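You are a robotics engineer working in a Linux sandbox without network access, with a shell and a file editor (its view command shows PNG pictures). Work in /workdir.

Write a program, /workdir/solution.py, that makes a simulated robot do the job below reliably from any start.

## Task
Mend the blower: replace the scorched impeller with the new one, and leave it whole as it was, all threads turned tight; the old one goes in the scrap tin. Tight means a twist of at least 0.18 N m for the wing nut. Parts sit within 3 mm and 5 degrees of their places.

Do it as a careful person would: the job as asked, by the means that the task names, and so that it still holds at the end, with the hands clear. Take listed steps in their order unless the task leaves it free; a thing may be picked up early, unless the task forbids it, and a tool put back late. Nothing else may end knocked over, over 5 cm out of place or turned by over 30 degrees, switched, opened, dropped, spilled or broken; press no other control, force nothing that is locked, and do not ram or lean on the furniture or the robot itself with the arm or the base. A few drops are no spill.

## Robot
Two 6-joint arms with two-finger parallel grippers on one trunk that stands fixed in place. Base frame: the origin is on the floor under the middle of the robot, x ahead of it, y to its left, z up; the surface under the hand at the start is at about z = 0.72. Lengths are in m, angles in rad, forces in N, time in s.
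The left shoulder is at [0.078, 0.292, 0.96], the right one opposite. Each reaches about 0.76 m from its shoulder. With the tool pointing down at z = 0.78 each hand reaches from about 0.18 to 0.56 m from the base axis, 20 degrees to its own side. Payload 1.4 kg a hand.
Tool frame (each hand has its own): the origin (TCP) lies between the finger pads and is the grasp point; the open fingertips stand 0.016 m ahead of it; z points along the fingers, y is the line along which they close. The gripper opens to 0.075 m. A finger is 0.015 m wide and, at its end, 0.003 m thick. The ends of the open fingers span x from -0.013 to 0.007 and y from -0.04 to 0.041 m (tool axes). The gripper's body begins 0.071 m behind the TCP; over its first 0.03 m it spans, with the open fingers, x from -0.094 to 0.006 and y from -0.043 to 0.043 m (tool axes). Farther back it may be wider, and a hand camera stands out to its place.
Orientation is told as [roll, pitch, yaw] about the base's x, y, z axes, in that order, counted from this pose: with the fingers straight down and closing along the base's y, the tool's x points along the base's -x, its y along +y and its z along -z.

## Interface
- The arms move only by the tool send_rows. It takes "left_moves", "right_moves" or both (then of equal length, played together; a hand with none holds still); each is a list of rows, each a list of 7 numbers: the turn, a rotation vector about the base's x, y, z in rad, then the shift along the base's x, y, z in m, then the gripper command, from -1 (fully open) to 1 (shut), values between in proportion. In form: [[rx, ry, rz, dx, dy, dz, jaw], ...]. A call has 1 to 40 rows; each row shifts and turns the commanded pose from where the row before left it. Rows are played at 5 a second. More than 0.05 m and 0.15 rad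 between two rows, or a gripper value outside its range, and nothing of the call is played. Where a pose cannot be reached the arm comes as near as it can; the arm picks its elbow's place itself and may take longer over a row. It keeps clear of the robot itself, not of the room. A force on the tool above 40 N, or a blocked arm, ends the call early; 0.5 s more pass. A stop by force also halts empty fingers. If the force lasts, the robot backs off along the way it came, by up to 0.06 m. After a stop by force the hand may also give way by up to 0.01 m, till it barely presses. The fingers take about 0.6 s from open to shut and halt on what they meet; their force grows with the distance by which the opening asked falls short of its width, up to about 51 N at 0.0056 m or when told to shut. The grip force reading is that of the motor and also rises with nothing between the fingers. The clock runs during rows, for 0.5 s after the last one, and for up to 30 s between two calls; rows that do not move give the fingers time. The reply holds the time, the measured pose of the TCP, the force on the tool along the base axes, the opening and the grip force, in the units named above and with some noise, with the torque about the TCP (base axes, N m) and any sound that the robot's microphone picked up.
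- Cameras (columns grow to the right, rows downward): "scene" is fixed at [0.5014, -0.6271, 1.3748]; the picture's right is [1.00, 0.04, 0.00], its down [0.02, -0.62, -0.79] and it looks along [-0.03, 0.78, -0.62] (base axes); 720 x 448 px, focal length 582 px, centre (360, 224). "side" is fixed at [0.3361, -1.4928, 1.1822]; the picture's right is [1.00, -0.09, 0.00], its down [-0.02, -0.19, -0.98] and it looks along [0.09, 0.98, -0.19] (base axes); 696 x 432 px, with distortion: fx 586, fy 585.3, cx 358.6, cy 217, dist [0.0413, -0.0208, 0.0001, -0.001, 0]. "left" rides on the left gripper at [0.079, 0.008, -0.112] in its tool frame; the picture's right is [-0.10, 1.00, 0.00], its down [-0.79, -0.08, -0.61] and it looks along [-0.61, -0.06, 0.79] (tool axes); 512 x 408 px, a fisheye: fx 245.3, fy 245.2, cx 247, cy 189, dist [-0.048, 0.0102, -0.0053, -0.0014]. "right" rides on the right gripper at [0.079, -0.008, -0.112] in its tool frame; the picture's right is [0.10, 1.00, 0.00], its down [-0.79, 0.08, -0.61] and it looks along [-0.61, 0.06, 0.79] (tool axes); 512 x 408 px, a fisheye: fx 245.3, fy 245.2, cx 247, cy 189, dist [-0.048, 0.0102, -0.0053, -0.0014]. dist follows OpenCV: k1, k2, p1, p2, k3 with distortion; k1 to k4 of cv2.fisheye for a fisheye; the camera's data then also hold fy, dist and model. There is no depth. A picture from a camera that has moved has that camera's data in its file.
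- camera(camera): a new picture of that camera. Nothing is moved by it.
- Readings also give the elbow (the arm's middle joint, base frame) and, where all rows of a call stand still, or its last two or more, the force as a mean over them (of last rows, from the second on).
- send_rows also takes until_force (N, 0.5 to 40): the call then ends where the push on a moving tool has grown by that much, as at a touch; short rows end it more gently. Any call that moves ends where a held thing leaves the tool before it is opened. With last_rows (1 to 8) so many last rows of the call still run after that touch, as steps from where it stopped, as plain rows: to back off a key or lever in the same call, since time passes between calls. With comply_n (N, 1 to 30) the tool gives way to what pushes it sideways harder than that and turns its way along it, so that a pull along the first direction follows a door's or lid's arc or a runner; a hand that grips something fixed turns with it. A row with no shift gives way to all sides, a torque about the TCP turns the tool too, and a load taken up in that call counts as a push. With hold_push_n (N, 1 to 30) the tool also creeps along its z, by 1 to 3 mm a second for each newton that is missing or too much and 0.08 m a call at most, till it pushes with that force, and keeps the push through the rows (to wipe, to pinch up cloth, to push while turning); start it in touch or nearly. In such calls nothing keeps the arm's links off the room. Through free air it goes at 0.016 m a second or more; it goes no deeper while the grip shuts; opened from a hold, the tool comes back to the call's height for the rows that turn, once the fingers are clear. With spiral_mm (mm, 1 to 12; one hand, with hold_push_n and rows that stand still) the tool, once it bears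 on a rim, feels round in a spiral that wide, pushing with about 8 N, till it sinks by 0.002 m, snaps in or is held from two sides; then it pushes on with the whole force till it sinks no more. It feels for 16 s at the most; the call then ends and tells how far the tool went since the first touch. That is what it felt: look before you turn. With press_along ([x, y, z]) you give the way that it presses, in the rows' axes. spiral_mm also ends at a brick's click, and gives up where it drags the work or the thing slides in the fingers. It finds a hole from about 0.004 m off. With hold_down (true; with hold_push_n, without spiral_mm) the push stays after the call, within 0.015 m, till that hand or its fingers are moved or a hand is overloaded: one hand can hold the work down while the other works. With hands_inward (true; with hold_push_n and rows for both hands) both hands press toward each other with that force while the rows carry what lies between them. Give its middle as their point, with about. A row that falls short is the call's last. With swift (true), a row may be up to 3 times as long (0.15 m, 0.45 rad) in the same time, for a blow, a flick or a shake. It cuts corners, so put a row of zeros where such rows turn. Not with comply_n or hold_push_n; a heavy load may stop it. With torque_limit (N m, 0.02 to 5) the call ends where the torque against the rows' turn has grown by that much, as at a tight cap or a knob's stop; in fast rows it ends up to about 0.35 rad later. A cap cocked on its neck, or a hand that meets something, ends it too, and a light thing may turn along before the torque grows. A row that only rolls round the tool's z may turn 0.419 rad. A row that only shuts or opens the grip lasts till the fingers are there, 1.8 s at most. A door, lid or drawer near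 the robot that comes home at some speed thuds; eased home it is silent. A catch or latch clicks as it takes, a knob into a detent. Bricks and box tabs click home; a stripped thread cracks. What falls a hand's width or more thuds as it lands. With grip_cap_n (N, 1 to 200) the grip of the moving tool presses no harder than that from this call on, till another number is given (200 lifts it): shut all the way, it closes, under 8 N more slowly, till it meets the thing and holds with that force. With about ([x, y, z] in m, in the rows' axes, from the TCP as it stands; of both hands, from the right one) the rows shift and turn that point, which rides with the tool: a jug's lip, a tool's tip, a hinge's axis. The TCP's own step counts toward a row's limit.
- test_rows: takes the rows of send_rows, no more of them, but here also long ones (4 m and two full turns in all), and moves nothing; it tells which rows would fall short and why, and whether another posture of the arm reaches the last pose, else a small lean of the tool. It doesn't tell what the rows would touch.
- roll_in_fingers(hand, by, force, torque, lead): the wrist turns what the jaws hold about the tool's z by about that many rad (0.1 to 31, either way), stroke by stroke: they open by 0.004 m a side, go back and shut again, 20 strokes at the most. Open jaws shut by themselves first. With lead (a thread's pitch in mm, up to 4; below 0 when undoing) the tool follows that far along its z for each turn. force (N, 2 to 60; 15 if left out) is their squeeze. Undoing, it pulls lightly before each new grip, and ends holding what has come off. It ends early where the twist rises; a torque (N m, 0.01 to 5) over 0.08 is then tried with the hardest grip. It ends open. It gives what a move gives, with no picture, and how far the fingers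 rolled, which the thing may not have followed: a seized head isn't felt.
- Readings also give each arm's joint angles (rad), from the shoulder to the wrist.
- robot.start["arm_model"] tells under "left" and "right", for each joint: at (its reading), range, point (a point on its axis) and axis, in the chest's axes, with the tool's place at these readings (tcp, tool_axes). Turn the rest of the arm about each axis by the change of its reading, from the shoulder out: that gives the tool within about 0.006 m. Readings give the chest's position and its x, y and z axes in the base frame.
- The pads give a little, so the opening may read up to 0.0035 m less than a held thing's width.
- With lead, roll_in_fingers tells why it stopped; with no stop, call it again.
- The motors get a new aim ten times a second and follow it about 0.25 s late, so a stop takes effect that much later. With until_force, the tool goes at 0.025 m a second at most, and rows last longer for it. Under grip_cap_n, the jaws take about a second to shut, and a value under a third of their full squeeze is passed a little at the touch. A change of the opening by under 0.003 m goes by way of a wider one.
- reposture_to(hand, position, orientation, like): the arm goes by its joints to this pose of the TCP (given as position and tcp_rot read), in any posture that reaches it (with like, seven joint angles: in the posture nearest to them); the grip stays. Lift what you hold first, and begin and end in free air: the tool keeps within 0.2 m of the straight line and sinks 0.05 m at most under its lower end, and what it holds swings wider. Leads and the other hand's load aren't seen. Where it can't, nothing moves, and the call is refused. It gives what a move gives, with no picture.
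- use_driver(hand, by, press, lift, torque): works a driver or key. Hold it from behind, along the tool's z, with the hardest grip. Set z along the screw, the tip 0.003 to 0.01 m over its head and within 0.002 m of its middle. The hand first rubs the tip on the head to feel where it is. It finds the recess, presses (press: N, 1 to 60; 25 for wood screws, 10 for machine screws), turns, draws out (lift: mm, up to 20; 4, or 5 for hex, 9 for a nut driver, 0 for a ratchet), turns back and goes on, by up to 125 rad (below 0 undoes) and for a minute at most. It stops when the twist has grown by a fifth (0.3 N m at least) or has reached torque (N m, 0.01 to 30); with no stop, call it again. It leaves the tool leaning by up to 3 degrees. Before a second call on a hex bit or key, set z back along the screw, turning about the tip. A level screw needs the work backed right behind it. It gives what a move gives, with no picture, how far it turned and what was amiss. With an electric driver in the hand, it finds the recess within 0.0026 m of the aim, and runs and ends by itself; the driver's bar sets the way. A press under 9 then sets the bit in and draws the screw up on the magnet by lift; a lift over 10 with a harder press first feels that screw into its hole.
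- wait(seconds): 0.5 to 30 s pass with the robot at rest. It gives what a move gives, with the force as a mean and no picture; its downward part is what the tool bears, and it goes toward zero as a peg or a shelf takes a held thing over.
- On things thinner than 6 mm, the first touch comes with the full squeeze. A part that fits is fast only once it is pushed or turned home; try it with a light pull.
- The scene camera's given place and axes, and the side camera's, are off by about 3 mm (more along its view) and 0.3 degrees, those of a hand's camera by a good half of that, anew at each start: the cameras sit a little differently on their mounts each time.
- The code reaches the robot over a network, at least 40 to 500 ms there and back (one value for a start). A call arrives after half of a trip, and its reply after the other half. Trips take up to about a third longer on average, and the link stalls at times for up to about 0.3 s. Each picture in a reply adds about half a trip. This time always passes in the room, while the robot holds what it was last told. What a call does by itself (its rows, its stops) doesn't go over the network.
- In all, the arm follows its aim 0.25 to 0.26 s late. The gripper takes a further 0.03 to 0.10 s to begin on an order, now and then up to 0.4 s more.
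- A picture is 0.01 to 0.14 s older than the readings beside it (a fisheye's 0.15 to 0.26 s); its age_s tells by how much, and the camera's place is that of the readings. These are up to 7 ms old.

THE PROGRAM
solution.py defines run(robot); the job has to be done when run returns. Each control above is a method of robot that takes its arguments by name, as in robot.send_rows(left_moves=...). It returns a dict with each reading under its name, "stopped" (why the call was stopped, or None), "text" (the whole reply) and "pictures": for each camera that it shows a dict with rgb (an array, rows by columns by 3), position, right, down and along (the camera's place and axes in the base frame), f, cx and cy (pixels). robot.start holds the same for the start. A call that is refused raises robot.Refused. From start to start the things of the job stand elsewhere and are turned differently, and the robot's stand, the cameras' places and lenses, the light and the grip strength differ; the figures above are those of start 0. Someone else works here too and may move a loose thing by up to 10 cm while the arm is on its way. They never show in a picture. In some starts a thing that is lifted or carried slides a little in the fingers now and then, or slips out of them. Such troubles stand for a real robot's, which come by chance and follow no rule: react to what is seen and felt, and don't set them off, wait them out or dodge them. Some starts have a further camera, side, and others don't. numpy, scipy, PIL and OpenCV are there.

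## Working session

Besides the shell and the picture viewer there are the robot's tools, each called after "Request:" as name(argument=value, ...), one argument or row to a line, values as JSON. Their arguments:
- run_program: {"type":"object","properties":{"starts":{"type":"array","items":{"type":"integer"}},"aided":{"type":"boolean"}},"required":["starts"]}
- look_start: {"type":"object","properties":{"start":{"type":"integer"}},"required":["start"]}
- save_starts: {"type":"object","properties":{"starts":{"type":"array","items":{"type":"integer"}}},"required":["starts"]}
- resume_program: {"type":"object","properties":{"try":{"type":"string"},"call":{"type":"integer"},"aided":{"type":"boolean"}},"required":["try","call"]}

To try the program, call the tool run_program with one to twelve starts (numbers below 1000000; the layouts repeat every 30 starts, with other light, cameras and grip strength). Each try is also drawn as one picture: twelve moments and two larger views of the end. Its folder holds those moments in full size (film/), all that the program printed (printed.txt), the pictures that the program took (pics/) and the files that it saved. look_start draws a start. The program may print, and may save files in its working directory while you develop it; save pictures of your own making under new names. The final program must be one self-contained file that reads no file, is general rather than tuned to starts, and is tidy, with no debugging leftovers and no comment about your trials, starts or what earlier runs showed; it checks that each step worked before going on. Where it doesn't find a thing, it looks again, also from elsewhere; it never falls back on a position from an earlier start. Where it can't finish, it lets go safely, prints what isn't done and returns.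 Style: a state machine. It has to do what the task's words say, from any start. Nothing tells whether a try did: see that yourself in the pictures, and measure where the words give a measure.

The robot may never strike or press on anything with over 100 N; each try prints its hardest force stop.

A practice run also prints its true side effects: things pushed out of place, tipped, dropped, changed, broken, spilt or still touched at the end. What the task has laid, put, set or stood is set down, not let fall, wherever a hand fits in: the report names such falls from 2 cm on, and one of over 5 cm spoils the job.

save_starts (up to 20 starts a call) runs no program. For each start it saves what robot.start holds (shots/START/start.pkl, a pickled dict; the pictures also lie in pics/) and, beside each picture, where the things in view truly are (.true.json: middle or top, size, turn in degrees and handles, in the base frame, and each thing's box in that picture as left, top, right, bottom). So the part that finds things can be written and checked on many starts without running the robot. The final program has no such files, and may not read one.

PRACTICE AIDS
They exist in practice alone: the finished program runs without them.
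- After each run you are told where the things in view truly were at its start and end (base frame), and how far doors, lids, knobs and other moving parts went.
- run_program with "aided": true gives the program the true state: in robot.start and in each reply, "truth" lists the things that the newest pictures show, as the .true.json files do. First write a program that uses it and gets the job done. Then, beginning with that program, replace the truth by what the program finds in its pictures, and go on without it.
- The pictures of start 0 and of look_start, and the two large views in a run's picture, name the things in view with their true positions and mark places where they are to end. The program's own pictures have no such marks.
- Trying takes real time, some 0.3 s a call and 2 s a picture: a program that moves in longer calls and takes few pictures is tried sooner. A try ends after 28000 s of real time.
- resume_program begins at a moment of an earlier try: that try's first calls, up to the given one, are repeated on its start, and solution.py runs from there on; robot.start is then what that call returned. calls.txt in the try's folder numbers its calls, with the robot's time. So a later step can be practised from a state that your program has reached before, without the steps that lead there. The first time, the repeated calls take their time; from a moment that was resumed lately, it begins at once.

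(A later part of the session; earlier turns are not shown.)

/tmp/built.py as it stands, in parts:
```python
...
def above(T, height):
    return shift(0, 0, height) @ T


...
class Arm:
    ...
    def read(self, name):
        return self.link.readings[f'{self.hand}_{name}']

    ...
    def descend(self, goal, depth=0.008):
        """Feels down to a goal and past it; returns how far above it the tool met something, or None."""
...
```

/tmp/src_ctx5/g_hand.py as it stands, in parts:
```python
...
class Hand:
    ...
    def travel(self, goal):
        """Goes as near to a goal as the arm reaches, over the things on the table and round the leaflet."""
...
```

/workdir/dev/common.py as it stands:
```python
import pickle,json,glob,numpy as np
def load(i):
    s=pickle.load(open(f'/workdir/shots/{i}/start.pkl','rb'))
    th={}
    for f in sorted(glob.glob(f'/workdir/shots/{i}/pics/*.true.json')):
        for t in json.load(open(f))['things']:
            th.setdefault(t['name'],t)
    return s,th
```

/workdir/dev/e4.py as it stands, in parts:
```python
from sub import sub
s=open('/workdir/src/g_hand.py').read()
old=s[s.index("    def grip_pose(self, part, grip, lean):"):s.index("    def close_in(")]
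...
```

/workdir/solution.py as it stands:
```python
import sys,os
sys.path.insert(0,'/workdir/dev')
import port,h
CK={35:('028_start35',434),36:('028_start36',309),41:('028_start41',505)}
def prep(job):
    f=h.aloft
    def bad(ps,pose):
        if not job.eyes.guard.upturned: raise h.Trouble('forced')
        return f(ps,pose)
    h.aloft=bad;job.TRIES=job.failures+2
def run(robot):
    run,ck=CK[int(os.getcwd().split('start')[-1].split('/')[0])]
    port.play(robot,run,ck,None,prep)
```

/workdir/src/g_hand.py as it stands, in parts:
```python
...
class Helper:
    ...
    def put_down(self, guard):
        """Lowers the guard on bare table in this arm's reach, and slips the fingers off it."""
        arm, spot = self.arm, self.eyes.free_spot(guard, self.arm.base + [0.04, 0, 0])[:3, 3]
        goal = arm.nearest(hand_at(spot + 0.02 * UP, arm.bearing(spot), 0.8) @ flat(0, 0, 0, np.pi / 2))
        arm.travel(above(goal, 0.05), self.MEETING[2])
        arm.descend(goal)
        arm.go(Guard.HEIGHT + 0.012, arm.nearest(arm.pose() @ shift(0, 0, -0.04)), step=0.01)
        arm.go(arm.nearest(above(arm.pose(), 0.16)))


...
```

Request:
resume_program(
  try="028_start41",
  call=505,
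  aided=true,
)

```text
start 41: the program ran to its end; ended at 998 s after 85 calls; force stops 0; side effects: none; picture: runs/050_start41/film.png
truly, at the start (base frame, m): blower body middle [0.558, 0.094, 0.762], turned -113.0 degrees; blue fan cover middle [0.54, 0.101, 0.799], turned -113.0 degrees; finger guard middle [0.54, 0.101, 0.804], turned -113.0 degrees; impeller middle [0.596, 0.321, 0.747], turned -126.0 degrees; wing nut middle [0.568, 0.167, 0.805], turned -113.0 degrees; wing nut middle [0.512, 0.035, 0.805], turned -113.0 degrees; scorched impeller middle [0.54, 0.101, 0.787], turned -113.0 degrees; scrap tin top [0.607, -0.147, 0.724], turned -84.0 degrees
truly, at the end (base frame, m): blower body middle [0.558, 0.094, 0.762], turned -112.0 degrees; blue fan cover middle [0.54, 0.102, 0.799], turned -112.0 degrees; finger guard middle [0.41, -0.161, 0.73], turned -73.0 degrees; impeller middle [0.596, 0.321, 0.747], turned -126.0 degrees; wing nut middle [0.419, -0.02, 0.729], turned 157.0 degrees; wing nut middle [0.344, 0.09, 0.729], turned -91.0 degrees; scorched impeller middle [0.54, 0.102, 0.787], turned -112.0 degrees; scrap tin top [0.607, -0.147, 0.724], turned -84.0 degrees; spares board middle [0.578, 0.369, 0.724], turned -120.0 degrees
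```

```bash
cd /workdir/runs/; for d in 050_start41; do echo $d; cat $d/out.txt | cut -c1-180 | grep -v "landing\| find \|held f"; done
```

```text
050_start41
[505 813] RECOVER finger guard on the table 8
[507 816] LOOK_AGAIN finger guard on the table 8
[519 837]    seek finger guard True true [ 30.7 155.4   0. ] yaw -174 tilt 180 err [1.7 2.2 1.4] 0deg slant 0.0
[519 837] TAKE finger guard on the table 8
[535 872]    grip 0.0218 42.8 miss [ 0.7 -0.  -0.7] tipB [ 95.3 162.3  11.3]
[537 875] DELIVER finger guard on the table 8
[549 898]    aloft 3 [ 36.1  -7.  -37.2] [-5.  3. -2.] 
[551 903]    aloft 4 [ 34.5  -4.1 -33.6] [-4.  2.  2.] 
[553 912]    right grip 0.02 43.3 [0.3 3.6 4. ] [-0.3, -0.4, 1.5] [-0.1, 0.2, -1.5]
[558 918] TURN_OVER finger guard on the table 8
Trouble: forced.
[566 938] RECOVER finger guard on the table 8
[568 942] TURN_OVER finger guard on the table 8
Trouble: forced.
[576 960] GIVE_UP finger guard on the table 8
Not done: the finger guard is not on the table.
Not done: the fan cover is not on the table.
Not done: the scorched impeller is not in the tin.
Not done: the new impeller is not on the blower.
Not done: the fan cover is not on the blower.
Not done: the finger guard is not on the blower.
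Not done: the wing nut is not on the blower.
Not done: the wing nut is not on the blower.
[578 963] FINISH finger guard on the table 8
[585 982]    met None miss [-2.8 -0.5 -2.7] F [-1.6, -0.4, 0.8]
[590 998] END cpu 23
```

```bash
cd /workdir; python - <<'E'
p='src/g_hand.py';s=open(p).read()
s=s.replace("""        arm.travel(above(goal, 0.05), self.MEETING[2])
        arm.descend(goal)
""","""        arm.travel(above(goal, 0.07), self.MEETING[2])
        arm.descend(goal, 0.05)
""");open(p,'w').write(s)
E
cd dev; python build.py final; python lint.py; cat lint.py; python mock.py 2>&1 | tail -20; cat ../src/0_head.txt; sed -n '/^class Helper/,/turning wing nuts/p' ../solution.py; wc ../solution.py
```

```text
unused local outline {'eye'}
unused local hides {'eye', 'grow'}
unused attr __doc__
long [] 2159
import ast,re,collections
s=open('/workdir/solution.py').read();t=ast.parse(s)
names=collections.Counter(re.findall(r'[A-Za-z_]\w*',s))
for n in ast.walk(t):
    if isinstance(n,(ast.FunctionDef,ast.ClassDef)) and names[n.name]<2: print('unused def',n.name)
    if isinstance(n,ast.Name) and isinstance(n.ctx,ast.Store) and names[n.id]<2: print('unused name',n.id)
    if isinstance(n,ast.Attribute) and isinstance(n.ctx,ast.Store) and names[n.attr]<2: print('unused attr',n.attr)
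    if isinstance(n,ast.FunctionDef):
        loads={x.id for x in ast.walk(n) if isinstance(x,ast.Name) and isinstance(x.ctx,ast.Load)}
        st={x.id for x in ast.walk(n) if isinstance(x,ast.Name) and isinstance(x.ctx,ast.Store)}|{a.arg for a in n.args.args}
        u=st-loads-{'_','self'}
        if u: print('unused local',n.name,u)
print('long',[i+1 for i,l in enumerate(s.split('\n')) if len(l)>120],len(s.split('\n')))
  File "/workdir/dev/mock.py", line 41, in dry
    while job.state: job.state=job.state()
                               ~~~~~~~~~^^
  File "/tmp/built.py", line 2148, in finish
    self.helper.retire()
    ~~~~~~~~~~~~~~~~~~^^
  File "/tmp/built.py", line 1782, in retire
    self.arm.go(self.rest)
    ~~~~~~~~~~~^^^^^^^^^^^
  File "/tmp/built.py", line 885, in go
    self.follow(steps + [here], learn, **options)
    ~~~~~~~~~~~^^^^^^^^^^^^^^^^^^^^^^^^^^^^^^^^^^
  File "/tmp/built.py", line 828, in follow
    stopped = self.send(rows, **options)
  File "/tmp/built.py", line 836, in send
    reply = self.link.call('send_rows', **{f'{self.hand}_moves': rows[i:i + 40]}, **options)
  File "/tmp/built.py", line 669, in call
    reply = getattr(self.robot, name)(**arguments)
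            ~~~~~~~^^^^^^^^^^^^^^^^^^
AttributeError: 'Rob' object has no attribute 'send_rows'
"""Mends the blower: the scorched impeller goes into the scrap tin and the new one takes its place.

The left arm does the work, guided by its own camera. The blower is also its yardstick: every view
of it corrects what is known of the arm's errors. Heights are felt, and each step is checked.
"""

class Helper:
    """The right arm; it keeps out of the way, but rolls the guard over in the air if that has landed on its back."""

    MEETING, SLOPE, BANK = np.array([0.33, 0.14, TABLE + 0.215]), 0.3, -0.22

    def __init__(self, link, eyes, hand):
        self.arm, self.eyes, self.hand = Arm(link, 'right'), eyes, hand
        self.aim, self.bearing = self.MEETING, self.arm.bearing(self.MEETING)
        self.rest = hand_at(self.arm.base + [0.16, 0, TABLE + 0.245], 0, 0)
        self.ready = hand_at(self.arm.base + 0.28 * towards(self.bearing) + (TABLE + 0.24) * UP, self.bearing, 0.4)
        slope = frame(rot(UP * self.bearing) @ rot([0, self.SLOPE, 0]) @ rot([self.BANK, 0, 0]), self.MEETING)
        self.guard_pose = slope @ flat(0, 0, -Guard.HEIGHT / 2, np.pi / 2)

    def pinch(self, back, roll):
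        """The tool's pose, nearly level, with the fingertips this far short of the middle of the guard's drum."""
        return hand_at(self.aim, self.bearing, np.pi / 2 - self.SLOPE) @ flat(0, 0, -back, roll + self.BANK)

    def take_aim(self):
        """Closes in on the upturned guard by this arm's own camera, since the two arms do not agree well."""
        self.aim, pictures = self.MEETING, []
        for back, roll in ((0.1, 0), (0.1, -np.pi / 4), (0.1, -np.pi / 2), (0.055, -np.pi / 2)):
            self.arm.go(self.pinch(back, roll))
            pictures.append(self.arm.look())
            if len(pictures) > 2:
                upturned = shift(*self.aim - self.MEETING) @ self.guard_pose @ frame(TOOL_DOWN, Guard.HEIGHT * UP)
                self.aim = carry(aloft(pictures, upturned), Guard.HEIGHT / 2 * UP)

    def holds(self):
        return abs(self.arm.read('width') - Guard.HEIGHT) < 0.004

    def receive(self, guard):
        """Takes the guard by its drum from the left hand, which holds it by its strap."""
        self.eyes.travel(self.hand.putting(guard, self.guard_pose))
        for _ in range(2):
            self.eyes.look()
            self.hand.arm.go(self.hand.putting(guard, self.guard_pose), step=0.01)
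        self.arm.go(0.075, self.ready)
        self.take_aim()
        self.arm.go(self.pinch(0, -np.pi / 2), step=0.01)
        self.arm.settle(self.pinch(0, -np.pi / 2))
        self.arm.shut()
        if not self.holds():
            raise Trouble(f'the right hand\'s grip on the {guard.name} missed')
        self.hand.let_go(guard)
        self.hand.rise(0.04)

    def hand_back(self, guard):
        """Rolls the guard half a turn, with the left hand aside, and lets that hand take it."""
        left, aside = self.hand.arm, self.MEETING + 0.1 * towards(self.bearing) + 0.045 * UP
        self.eyes.travel(hand_at(aside, left.bearing(aside), 0.35))
        self.arm.go(self.pinch(0, np.pi / 2))
        guard.lay(False)
        guard.pose, pictures = self.guard_pose, []
        for side, height in ((-1, 0.08), (-1, 0.06), (1, 0.06), (1, 0.035)):
            grip = hand_at((guard.grip.height + 0.002) * UP, side * guard.grip.turn, 0.1)
            self.eyes.travel(above(guard.pose @ grip, height))
            pictures.append(self.eyes.look())
            if len(pictures) > 2:
                guard.pose = aloft(pictures, guard.pose)
        left.go(guard.grip.opening, above(guard.pose @ grip, 0.025), guard.pose @ grip, step=0.008)
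        left.settle(guard.pose @ grip)
        self.hand.close_on(guard)
        self.retire()

    def retire(self):
        """Lets go, draws back and goes to rest."""
        here = self.arm.pose()
        if here[2, 2] > -0.7:
            self.arm.go(0.075, self.arm.nearest(here @ shift(0, 0, -0.08)), step=0.012)
            self.arm.go(self.ready)
        if apart(here, self.rest) > 0.01 or abs(here - self.rest).max() > 0.1:
            self.arm.go(self.rest)

    def put_down(self, guard):
        """Lowers the guard on bare table in this arm's reach, and slips the fingers off it."""
        arm, spot = self.arm, self.eyes.free_spot(guard, self.arm.base + [0.04, 0, 0])[:3, 3]
        goal = arm.nearest(hand_at(spot + 0.02 * UP, arm.bearing(spot), 0.8) @ flat(0, 0, 0, np.pi / 2))
        arm.travel(above(goal, 0.07), self.MEETING[2])
        arm.descend(goal, 0.05)
        arm.go(Guard.HEIGHT + 0.012, arm.nearest(arm.pose() @ shift(0, 0, -0.04)), step=0.01)
        arm.go(arm.nearest(above(arm.pose(), 0.16)))


# ---------------------------------------------------------------- turning wing nuts
  2158  12220 102821 ../solution.py
```

```bash
cd /workdir/dev; cat mock.py; python mock.py 2>&1 | head -30
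```

```text
# kinematic dry run
from ov import *
from common import load
import traceback
class Scene:
    def __init__(s,c,gains): s.c=c;s.rgb=np.float32(c['rgb'])[...,:3];s.rgb=s.rgb*colour_gains(s.rgb)
    def from_above(s,g):
        c=s.c;q=(g-np.array(c['position']))@np.array([c['right'],c['down'],c['along']]).T;at=q[...,:2]/np.maximum(q[...,2:],1e-3)*c['f']+[c['cx'],c['cy']]
        return sample(s.rgb,at),sample(np.ones(s.rgb.shape[:2],np.float32),at)>.99
class Rob:
    class Refused(Exception): pass
    def __init__(s,start): s.start=start
def dry(i,verbose=False):
    s,th=load(i);job=Job(Rob(s));arm,eyes,hand,sp=job.arm,job.eyes,job.hand,job.spanner
    S=dict(q=arm.joints(),w=.075,path=[],rows=0)
    B=tpose(th['blue fan cover']);B[2,3]=TABLE;LF=flat(*th['leaflet']['centre'][:2],TABLE,rad(th['leaflet']['yaw'])) if 'leaflet' in th else None
    arm.joints=lambda:S['q'];arm.read=lambda n:{'width':S['w'],'moment':[0,0,.6]}[n]
    def follow(steps,learn=False,**o):
        if 'torque_limit' in o and job.steps[0][0].pose[2,3]<.0765: return True
        for st in steps:
            S['rows']+=1
            if np.ndim(st):
                q=arm.aim_at(st);S['jump']=max(S.get('jump',0),abs(q-S['q'])[:3].max());S['q']=q;arm.goal=st;h=eyes.held();S['path'].append((st,h and eyes.where(h),h,job.state.__name__,len(job.steps)))
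            else: S['w']=st if st>0 else job.steps[0][0].grip.width
    arm.follow=follow;arm.settle=lambda g,*a:follow([g]);arm.descend=lambda g,*a:(arm.go(above(g,-.002),g),setattr(job.link,'heard','snap'),0.0)[2]
    eyes.look=lambda:None;hand.holds=lambda:True;eyes.find=lambda t:0.0;arm.calibration.feel=lambda *a:None
    def see(*a,**k): eyes.blower.pose=B;return True
    eyes.see_blower=see
    imp=th.get('impeller');T={eyes.blower:B,eyes.tin:tpose(th['scrap tin']),eyes.new:tpose(imp) if imp else flat(.3,.35,TABLE,0)}
    eyes.candidates=lambda p,t,*a:[T[t]];eyes.in_place=lambda p:True
    def cf():
        return sp.arm.pose()[2,3]>0 and job.steps[0][1]=='on the table'
    sp.comes_free=cf
    pics=[Scene(s['pictures']['scene'],1)]+[Picture(s['pictures'][k],colour_gains(np.float32(s['pictures'][k]['rgb']))) for k in('left','right')]
    init=Table.__init__;foot=Table.leaflet_foot
    Table.__init__=lambda t,p,b:init(t,pics,b)
    if LF is not None: Table.leaflet_foot=lambda t,b:LF
    job.state=job.calibrate;msg=''
    import builtins;pr=builtins.print;builtins.print=lambda *a,**k:None
    try:
        while job.state: job.state=job.state()
    except Trouble as e: msg=f'{job.state.__name__} {len(job.steps)} {e} '+' '.join(x.name for x in traceback.extract_tb(e.__traceback__)[1:])
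    finally: Table.__init__=init;Table.leaflet_foot=foot;builtins.print=pr
    t=eyes.table;r=[]
    if t:
        beam=Thing('b',[Box(-.033,.033,.12,.43,'x')],'',1);bp=shift(.04,0,.823)
        for th_,pose in((t.leaflet,t.leaflet.pose),(beam,bp)):
            r.append(min((th_.distance(pose,carry(p,HAND)).min(),st,n) for p,hp,h,st,n in S['path']))
            r.append(min([(th_.distance(pose,carry(hp,h.corners)).min(),st,n) for p,hp,h,st,n in S['path'] if h] or [(9,'',0)]))
    print(i,S['rows'],round(S['jump'],2),[(int(a*1e3),b[:4],c) for a,b,c in r],[tuple((p.spot[:2,3]*100).round().astype(int).tolist()) for p in eyes.parts if p.spot is not None],msg)
if __name__=='__main__':
    for i in (map(int,sys.argv[1:]) if len(sys.argv)>1 else range(30)): dry(i)
Traceback (most recent call last):
  File "/workdir/dev/mock.py", line 52, in <module>
    for i in (map(int,sys.argv[1:]) if len(sys.argv)>1 else range(30)): dry(i)
                                                                        ~~~^^^
  File "/workdir/dev/mock.py", line 41, in dry
    while job.state: job.state=job.state()
                               ~~~~~~~~~^^
  File "/tmp/built.py", line 2148, in finish
    self.helper.retire()
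    ~~~~~~~~~~~~~~~~~~^^
  File "/tmp/built.py", line 1782, in retire
    self.arm.go(self.rest)
    ~~~~~~~~~~~^^^^^^^^^^^
  File "/tmp/built.py", line 885, in go
    self.follow(steps + [here], learn, **options)
    ~~~~~~~~~~~^^^^^^^^^^^^^^^^^^^^^^^^^^^^^^^^^^
  File "/tmp/built.py", line 828, in follow
    stopped = self.send(rows, **options)
  File "/tmp/built.py", line 836, in send
    reply = self.link.call('send_rows', **{f'{self.hand}_moves': rows[i:i + 40]}, **options)
  File "/tmp/built.py", line 669, in call
    reply = getattr(self.robot, name)(**arguments)
            ~~~~~~~^^^^^^^^^^^^^^^^^^
AttributeError: 'Rob' object has no attribute 'send_rows'
```

```bash
cd /workdir/dev; grep -n -A8 "def make_room" final_037.py; sed -i "s/    job.state=job.calibrate;msg=''/    job.helper.arm.send=lambda rows,**o:None;job.helper.arm.learn=lambda m:None;job.state=job.make_room;msg=''/" mock.py; python mock.py 2>&1 | cut -c1-200; cp ../solution.py final_051.py; rm -rf src_051; cp -r ../src src_051
```

```text
1899:    def make_room(self):
1900-        idle = Arm(self.link, 'right')
1901-        idle.go(hand_at(idle.base + [0.16, 0, TABLE + 0.245], 0, 0))
1902-        return self.calibrate
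1903-
1904-    def calibrate(self):
1905-        self.arm.calibration.forget()
1906-        self.prepared, self.spanner.trim = False, 0.0
1907-        self.eyes.find_blower()
0 3305 0.21 [(51, 'take', 3), (40, 'deli', 8), (41, 'take', 5), (101, 'deli', 4)] [(32, 49), (43, 32), (35, -6), (27, 63)] 
1 3286 0.23 [(69, 'take', 1), (40, 'deli', 7), (44, 'take', 5), (79, 'deli', 8)] [(33, 43), (30, 58), (44, 24), (52, 17)] 
2 3046 0.18 [(64, 'take', 1), (53, 'deli', 4), (32, 'cali', 10), (82, 'deli', 7)] [(32, 53), (31, 69), (38, 30), (44, 25)] 
3 3359 0.19 [(61, 'take', 1), (70, 'deli', 7), (47, 'take', 3), (123, 'deli', 3)] [(29, 64), (33, 24), (41, 2), (46, 39)] 
4 3286 0.18 [(65, 'take', 4), (38, 'deli', 7), (47, 'take', 5), (134, 'deli', 8)] [(45, 47), (31, 53), (49, 33), (39, 2)] 
5 3330 0.24 [(63, 'take', 5), (58, 'deli', 3), (48, 'take', 4), (66, 'deli', 3)] [(33, 26), (28, 57), (41, 5), (42, 37)] 
6 3007 0.35 [(150, 'deli', 6), (117, 'deli', 6), (73, 'take', 1), (183, 'deli', 1)] [(45, 37), (38, -7), (38, 22), (36, 16)] 
7 3111 0.22 [(50, 'take', 5), (10, 'deli', 8), (37, 'take', 10), (59, 'deli', 4)] [(32, 48), (42, 25), (50, 19), (33, 24)] 
8 3073 0.2 [(51, 'take', 1), (16, 'deli', 7), (23, 'cali', 10), (78, 'deli', 5)] [(53, 17), (40, 28), (34, 24), (32, 55)] 
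9 3330 0.2 [(70, 'take', 1), (58, 'deli', 3), (37, 'take', 5), (127, 'deli', 5)] [(41, 47), (39, 63), (39, 1), (45, 33)] 
10 3166 0.2 [(44, 'take', 3), (14, 'deli', 7), (34, 'take', 10), (79, 'deli', 5)] [(42, 28), (32, 47), (51, 19), (31, 61)] 
11 3513 0.49 [(128, 'take', 5), (93, 'deli', 6), (82, 'take', 1), (150, 'deli', 4)] [(38, 19), (41, 40), (42, -3), (35, 0)] 
12 3139 0.17 [(58, 'take', 1), (16, 'deli', 7), (34, 'take', 10), (30, 'deli', 3)] [(43, 31), (29, 67), (52, 20), (32, 45)] 
13 3339 0.24 [(57, 'deli', 6), (14, 'deli', 8), (44, 'take', 5), (119, 'deli', 4)] [(36, 47), (42, 22), (51, 14), (38, 29)] 
14 3130 0.26 [(72, 'take', 4), (35, 'deli', 7), (38, 'take', 5), (34, 'deli', 5)] [(33, 45), (29, 60), (39, 29), (38, -6)] 
15 3140 0.23 [(50, 'take', 3), (53, 'deli', 8), (43, 'take', 10), (134, 'deli', 7)] [(38, 50), (42, 27), (32, 63), (50, 19)] 
16 3391 0.26 [(48, 'deli', 6), (57, 'deli', 6), (72, 'take', 5), (108, 'deli', 4)] [(34, 52), (35, 67), (45, 20), (42, 41)] 
17 3343 0.26 [(48, 'take', 3), (22, 'deli', 8), (68, 'take', 10), (143, 'deli', 7)] [(38, 46), (47, 23), (32, 59), (38, 63)] 
18 3481 0.26 [(68, 'take', 8), (11, 'deli', 8), (51, 'take', 10), (107, 'deli', 10)] [(51, 14), (42, 24), (30, 66), (31, 56)] 
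19 3392 0.4 [(58, 'deli', 6), (46, 'deli', 7), (41, 'deli', 9), (79, 'deli', 4)] [(31, 51), (32, 69), (33, 19), (40, -2)] 
20 3071 0.18 [(77, 'deli', 9), (48, 'deli', 3), (51, 'take', 5), (116, 'deli', 5)] [(35, 51), (40, 62), (39, 33), (33, -6)] 
21 3163 0.48 [(19, 'take', 3), (4, 'deli', 7), (38, 'take', 10), (92, 'deli', 3)] [(42, 22), (33, 42), (50, 15), (31, 56)] 
22 3148 0.23 [(44, 'take', 1), (43, 'deli', 4), (55, 'take', 10), (50, 'deli', 4)] [(30, 58), (30, 72), (39, -6), (42, 31)] 
23 3094 0.2 [(27, 'take', 3), (0, 'deli', 3), (43, 'take', 5), (80, 'deli', 4)] [(37, 50), (43, 60), (35, -9), (38, 25)] 
24 3531 0.44 [(179, 'deli', 5), (162, 'deli', 4), (100, 'take', 4), (175, 'deli', 4)] [(38, 30), (41, 52), (41, -2), (37, -7)] 
25 3117 0.21 [(35, 'take', 3), (9, 'deli', 7), (52, 'take', 10), (91, 'deli', 3)] [(44, 24), (33, 41), (53, 18), (35, -9)] 
26 3080 0.23 [(67, 'take', 4), (13, 'deli', 8), (37, 'take', 5), (47, 'deli', 4)] [(31, 53), (41, 26), (35, -9), (28, 20)] 
27 3322 0.31 [(73, 'deli', 6), (39, 'deli', 8), (35, 'take', 5), (93, 'deli', 5)] [(35, 43), (42, 20), (38, 28), (31, 57)] 
28 3104 0.19 [(31, 'deli', 4), (16, 'deli', 7), (35, 'take', 1), (65, 'deli', 7)] [(38, 57), (36, 27), (35, -9), (28, 47)] 
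29 3131 0.17 [(69, 'take', 1), (59, 'deli', 4), (43, 'take', 5), (85, 'deli', 3)] [(34, 57), (33, 27), (46, 24), (53, 20)] 
```

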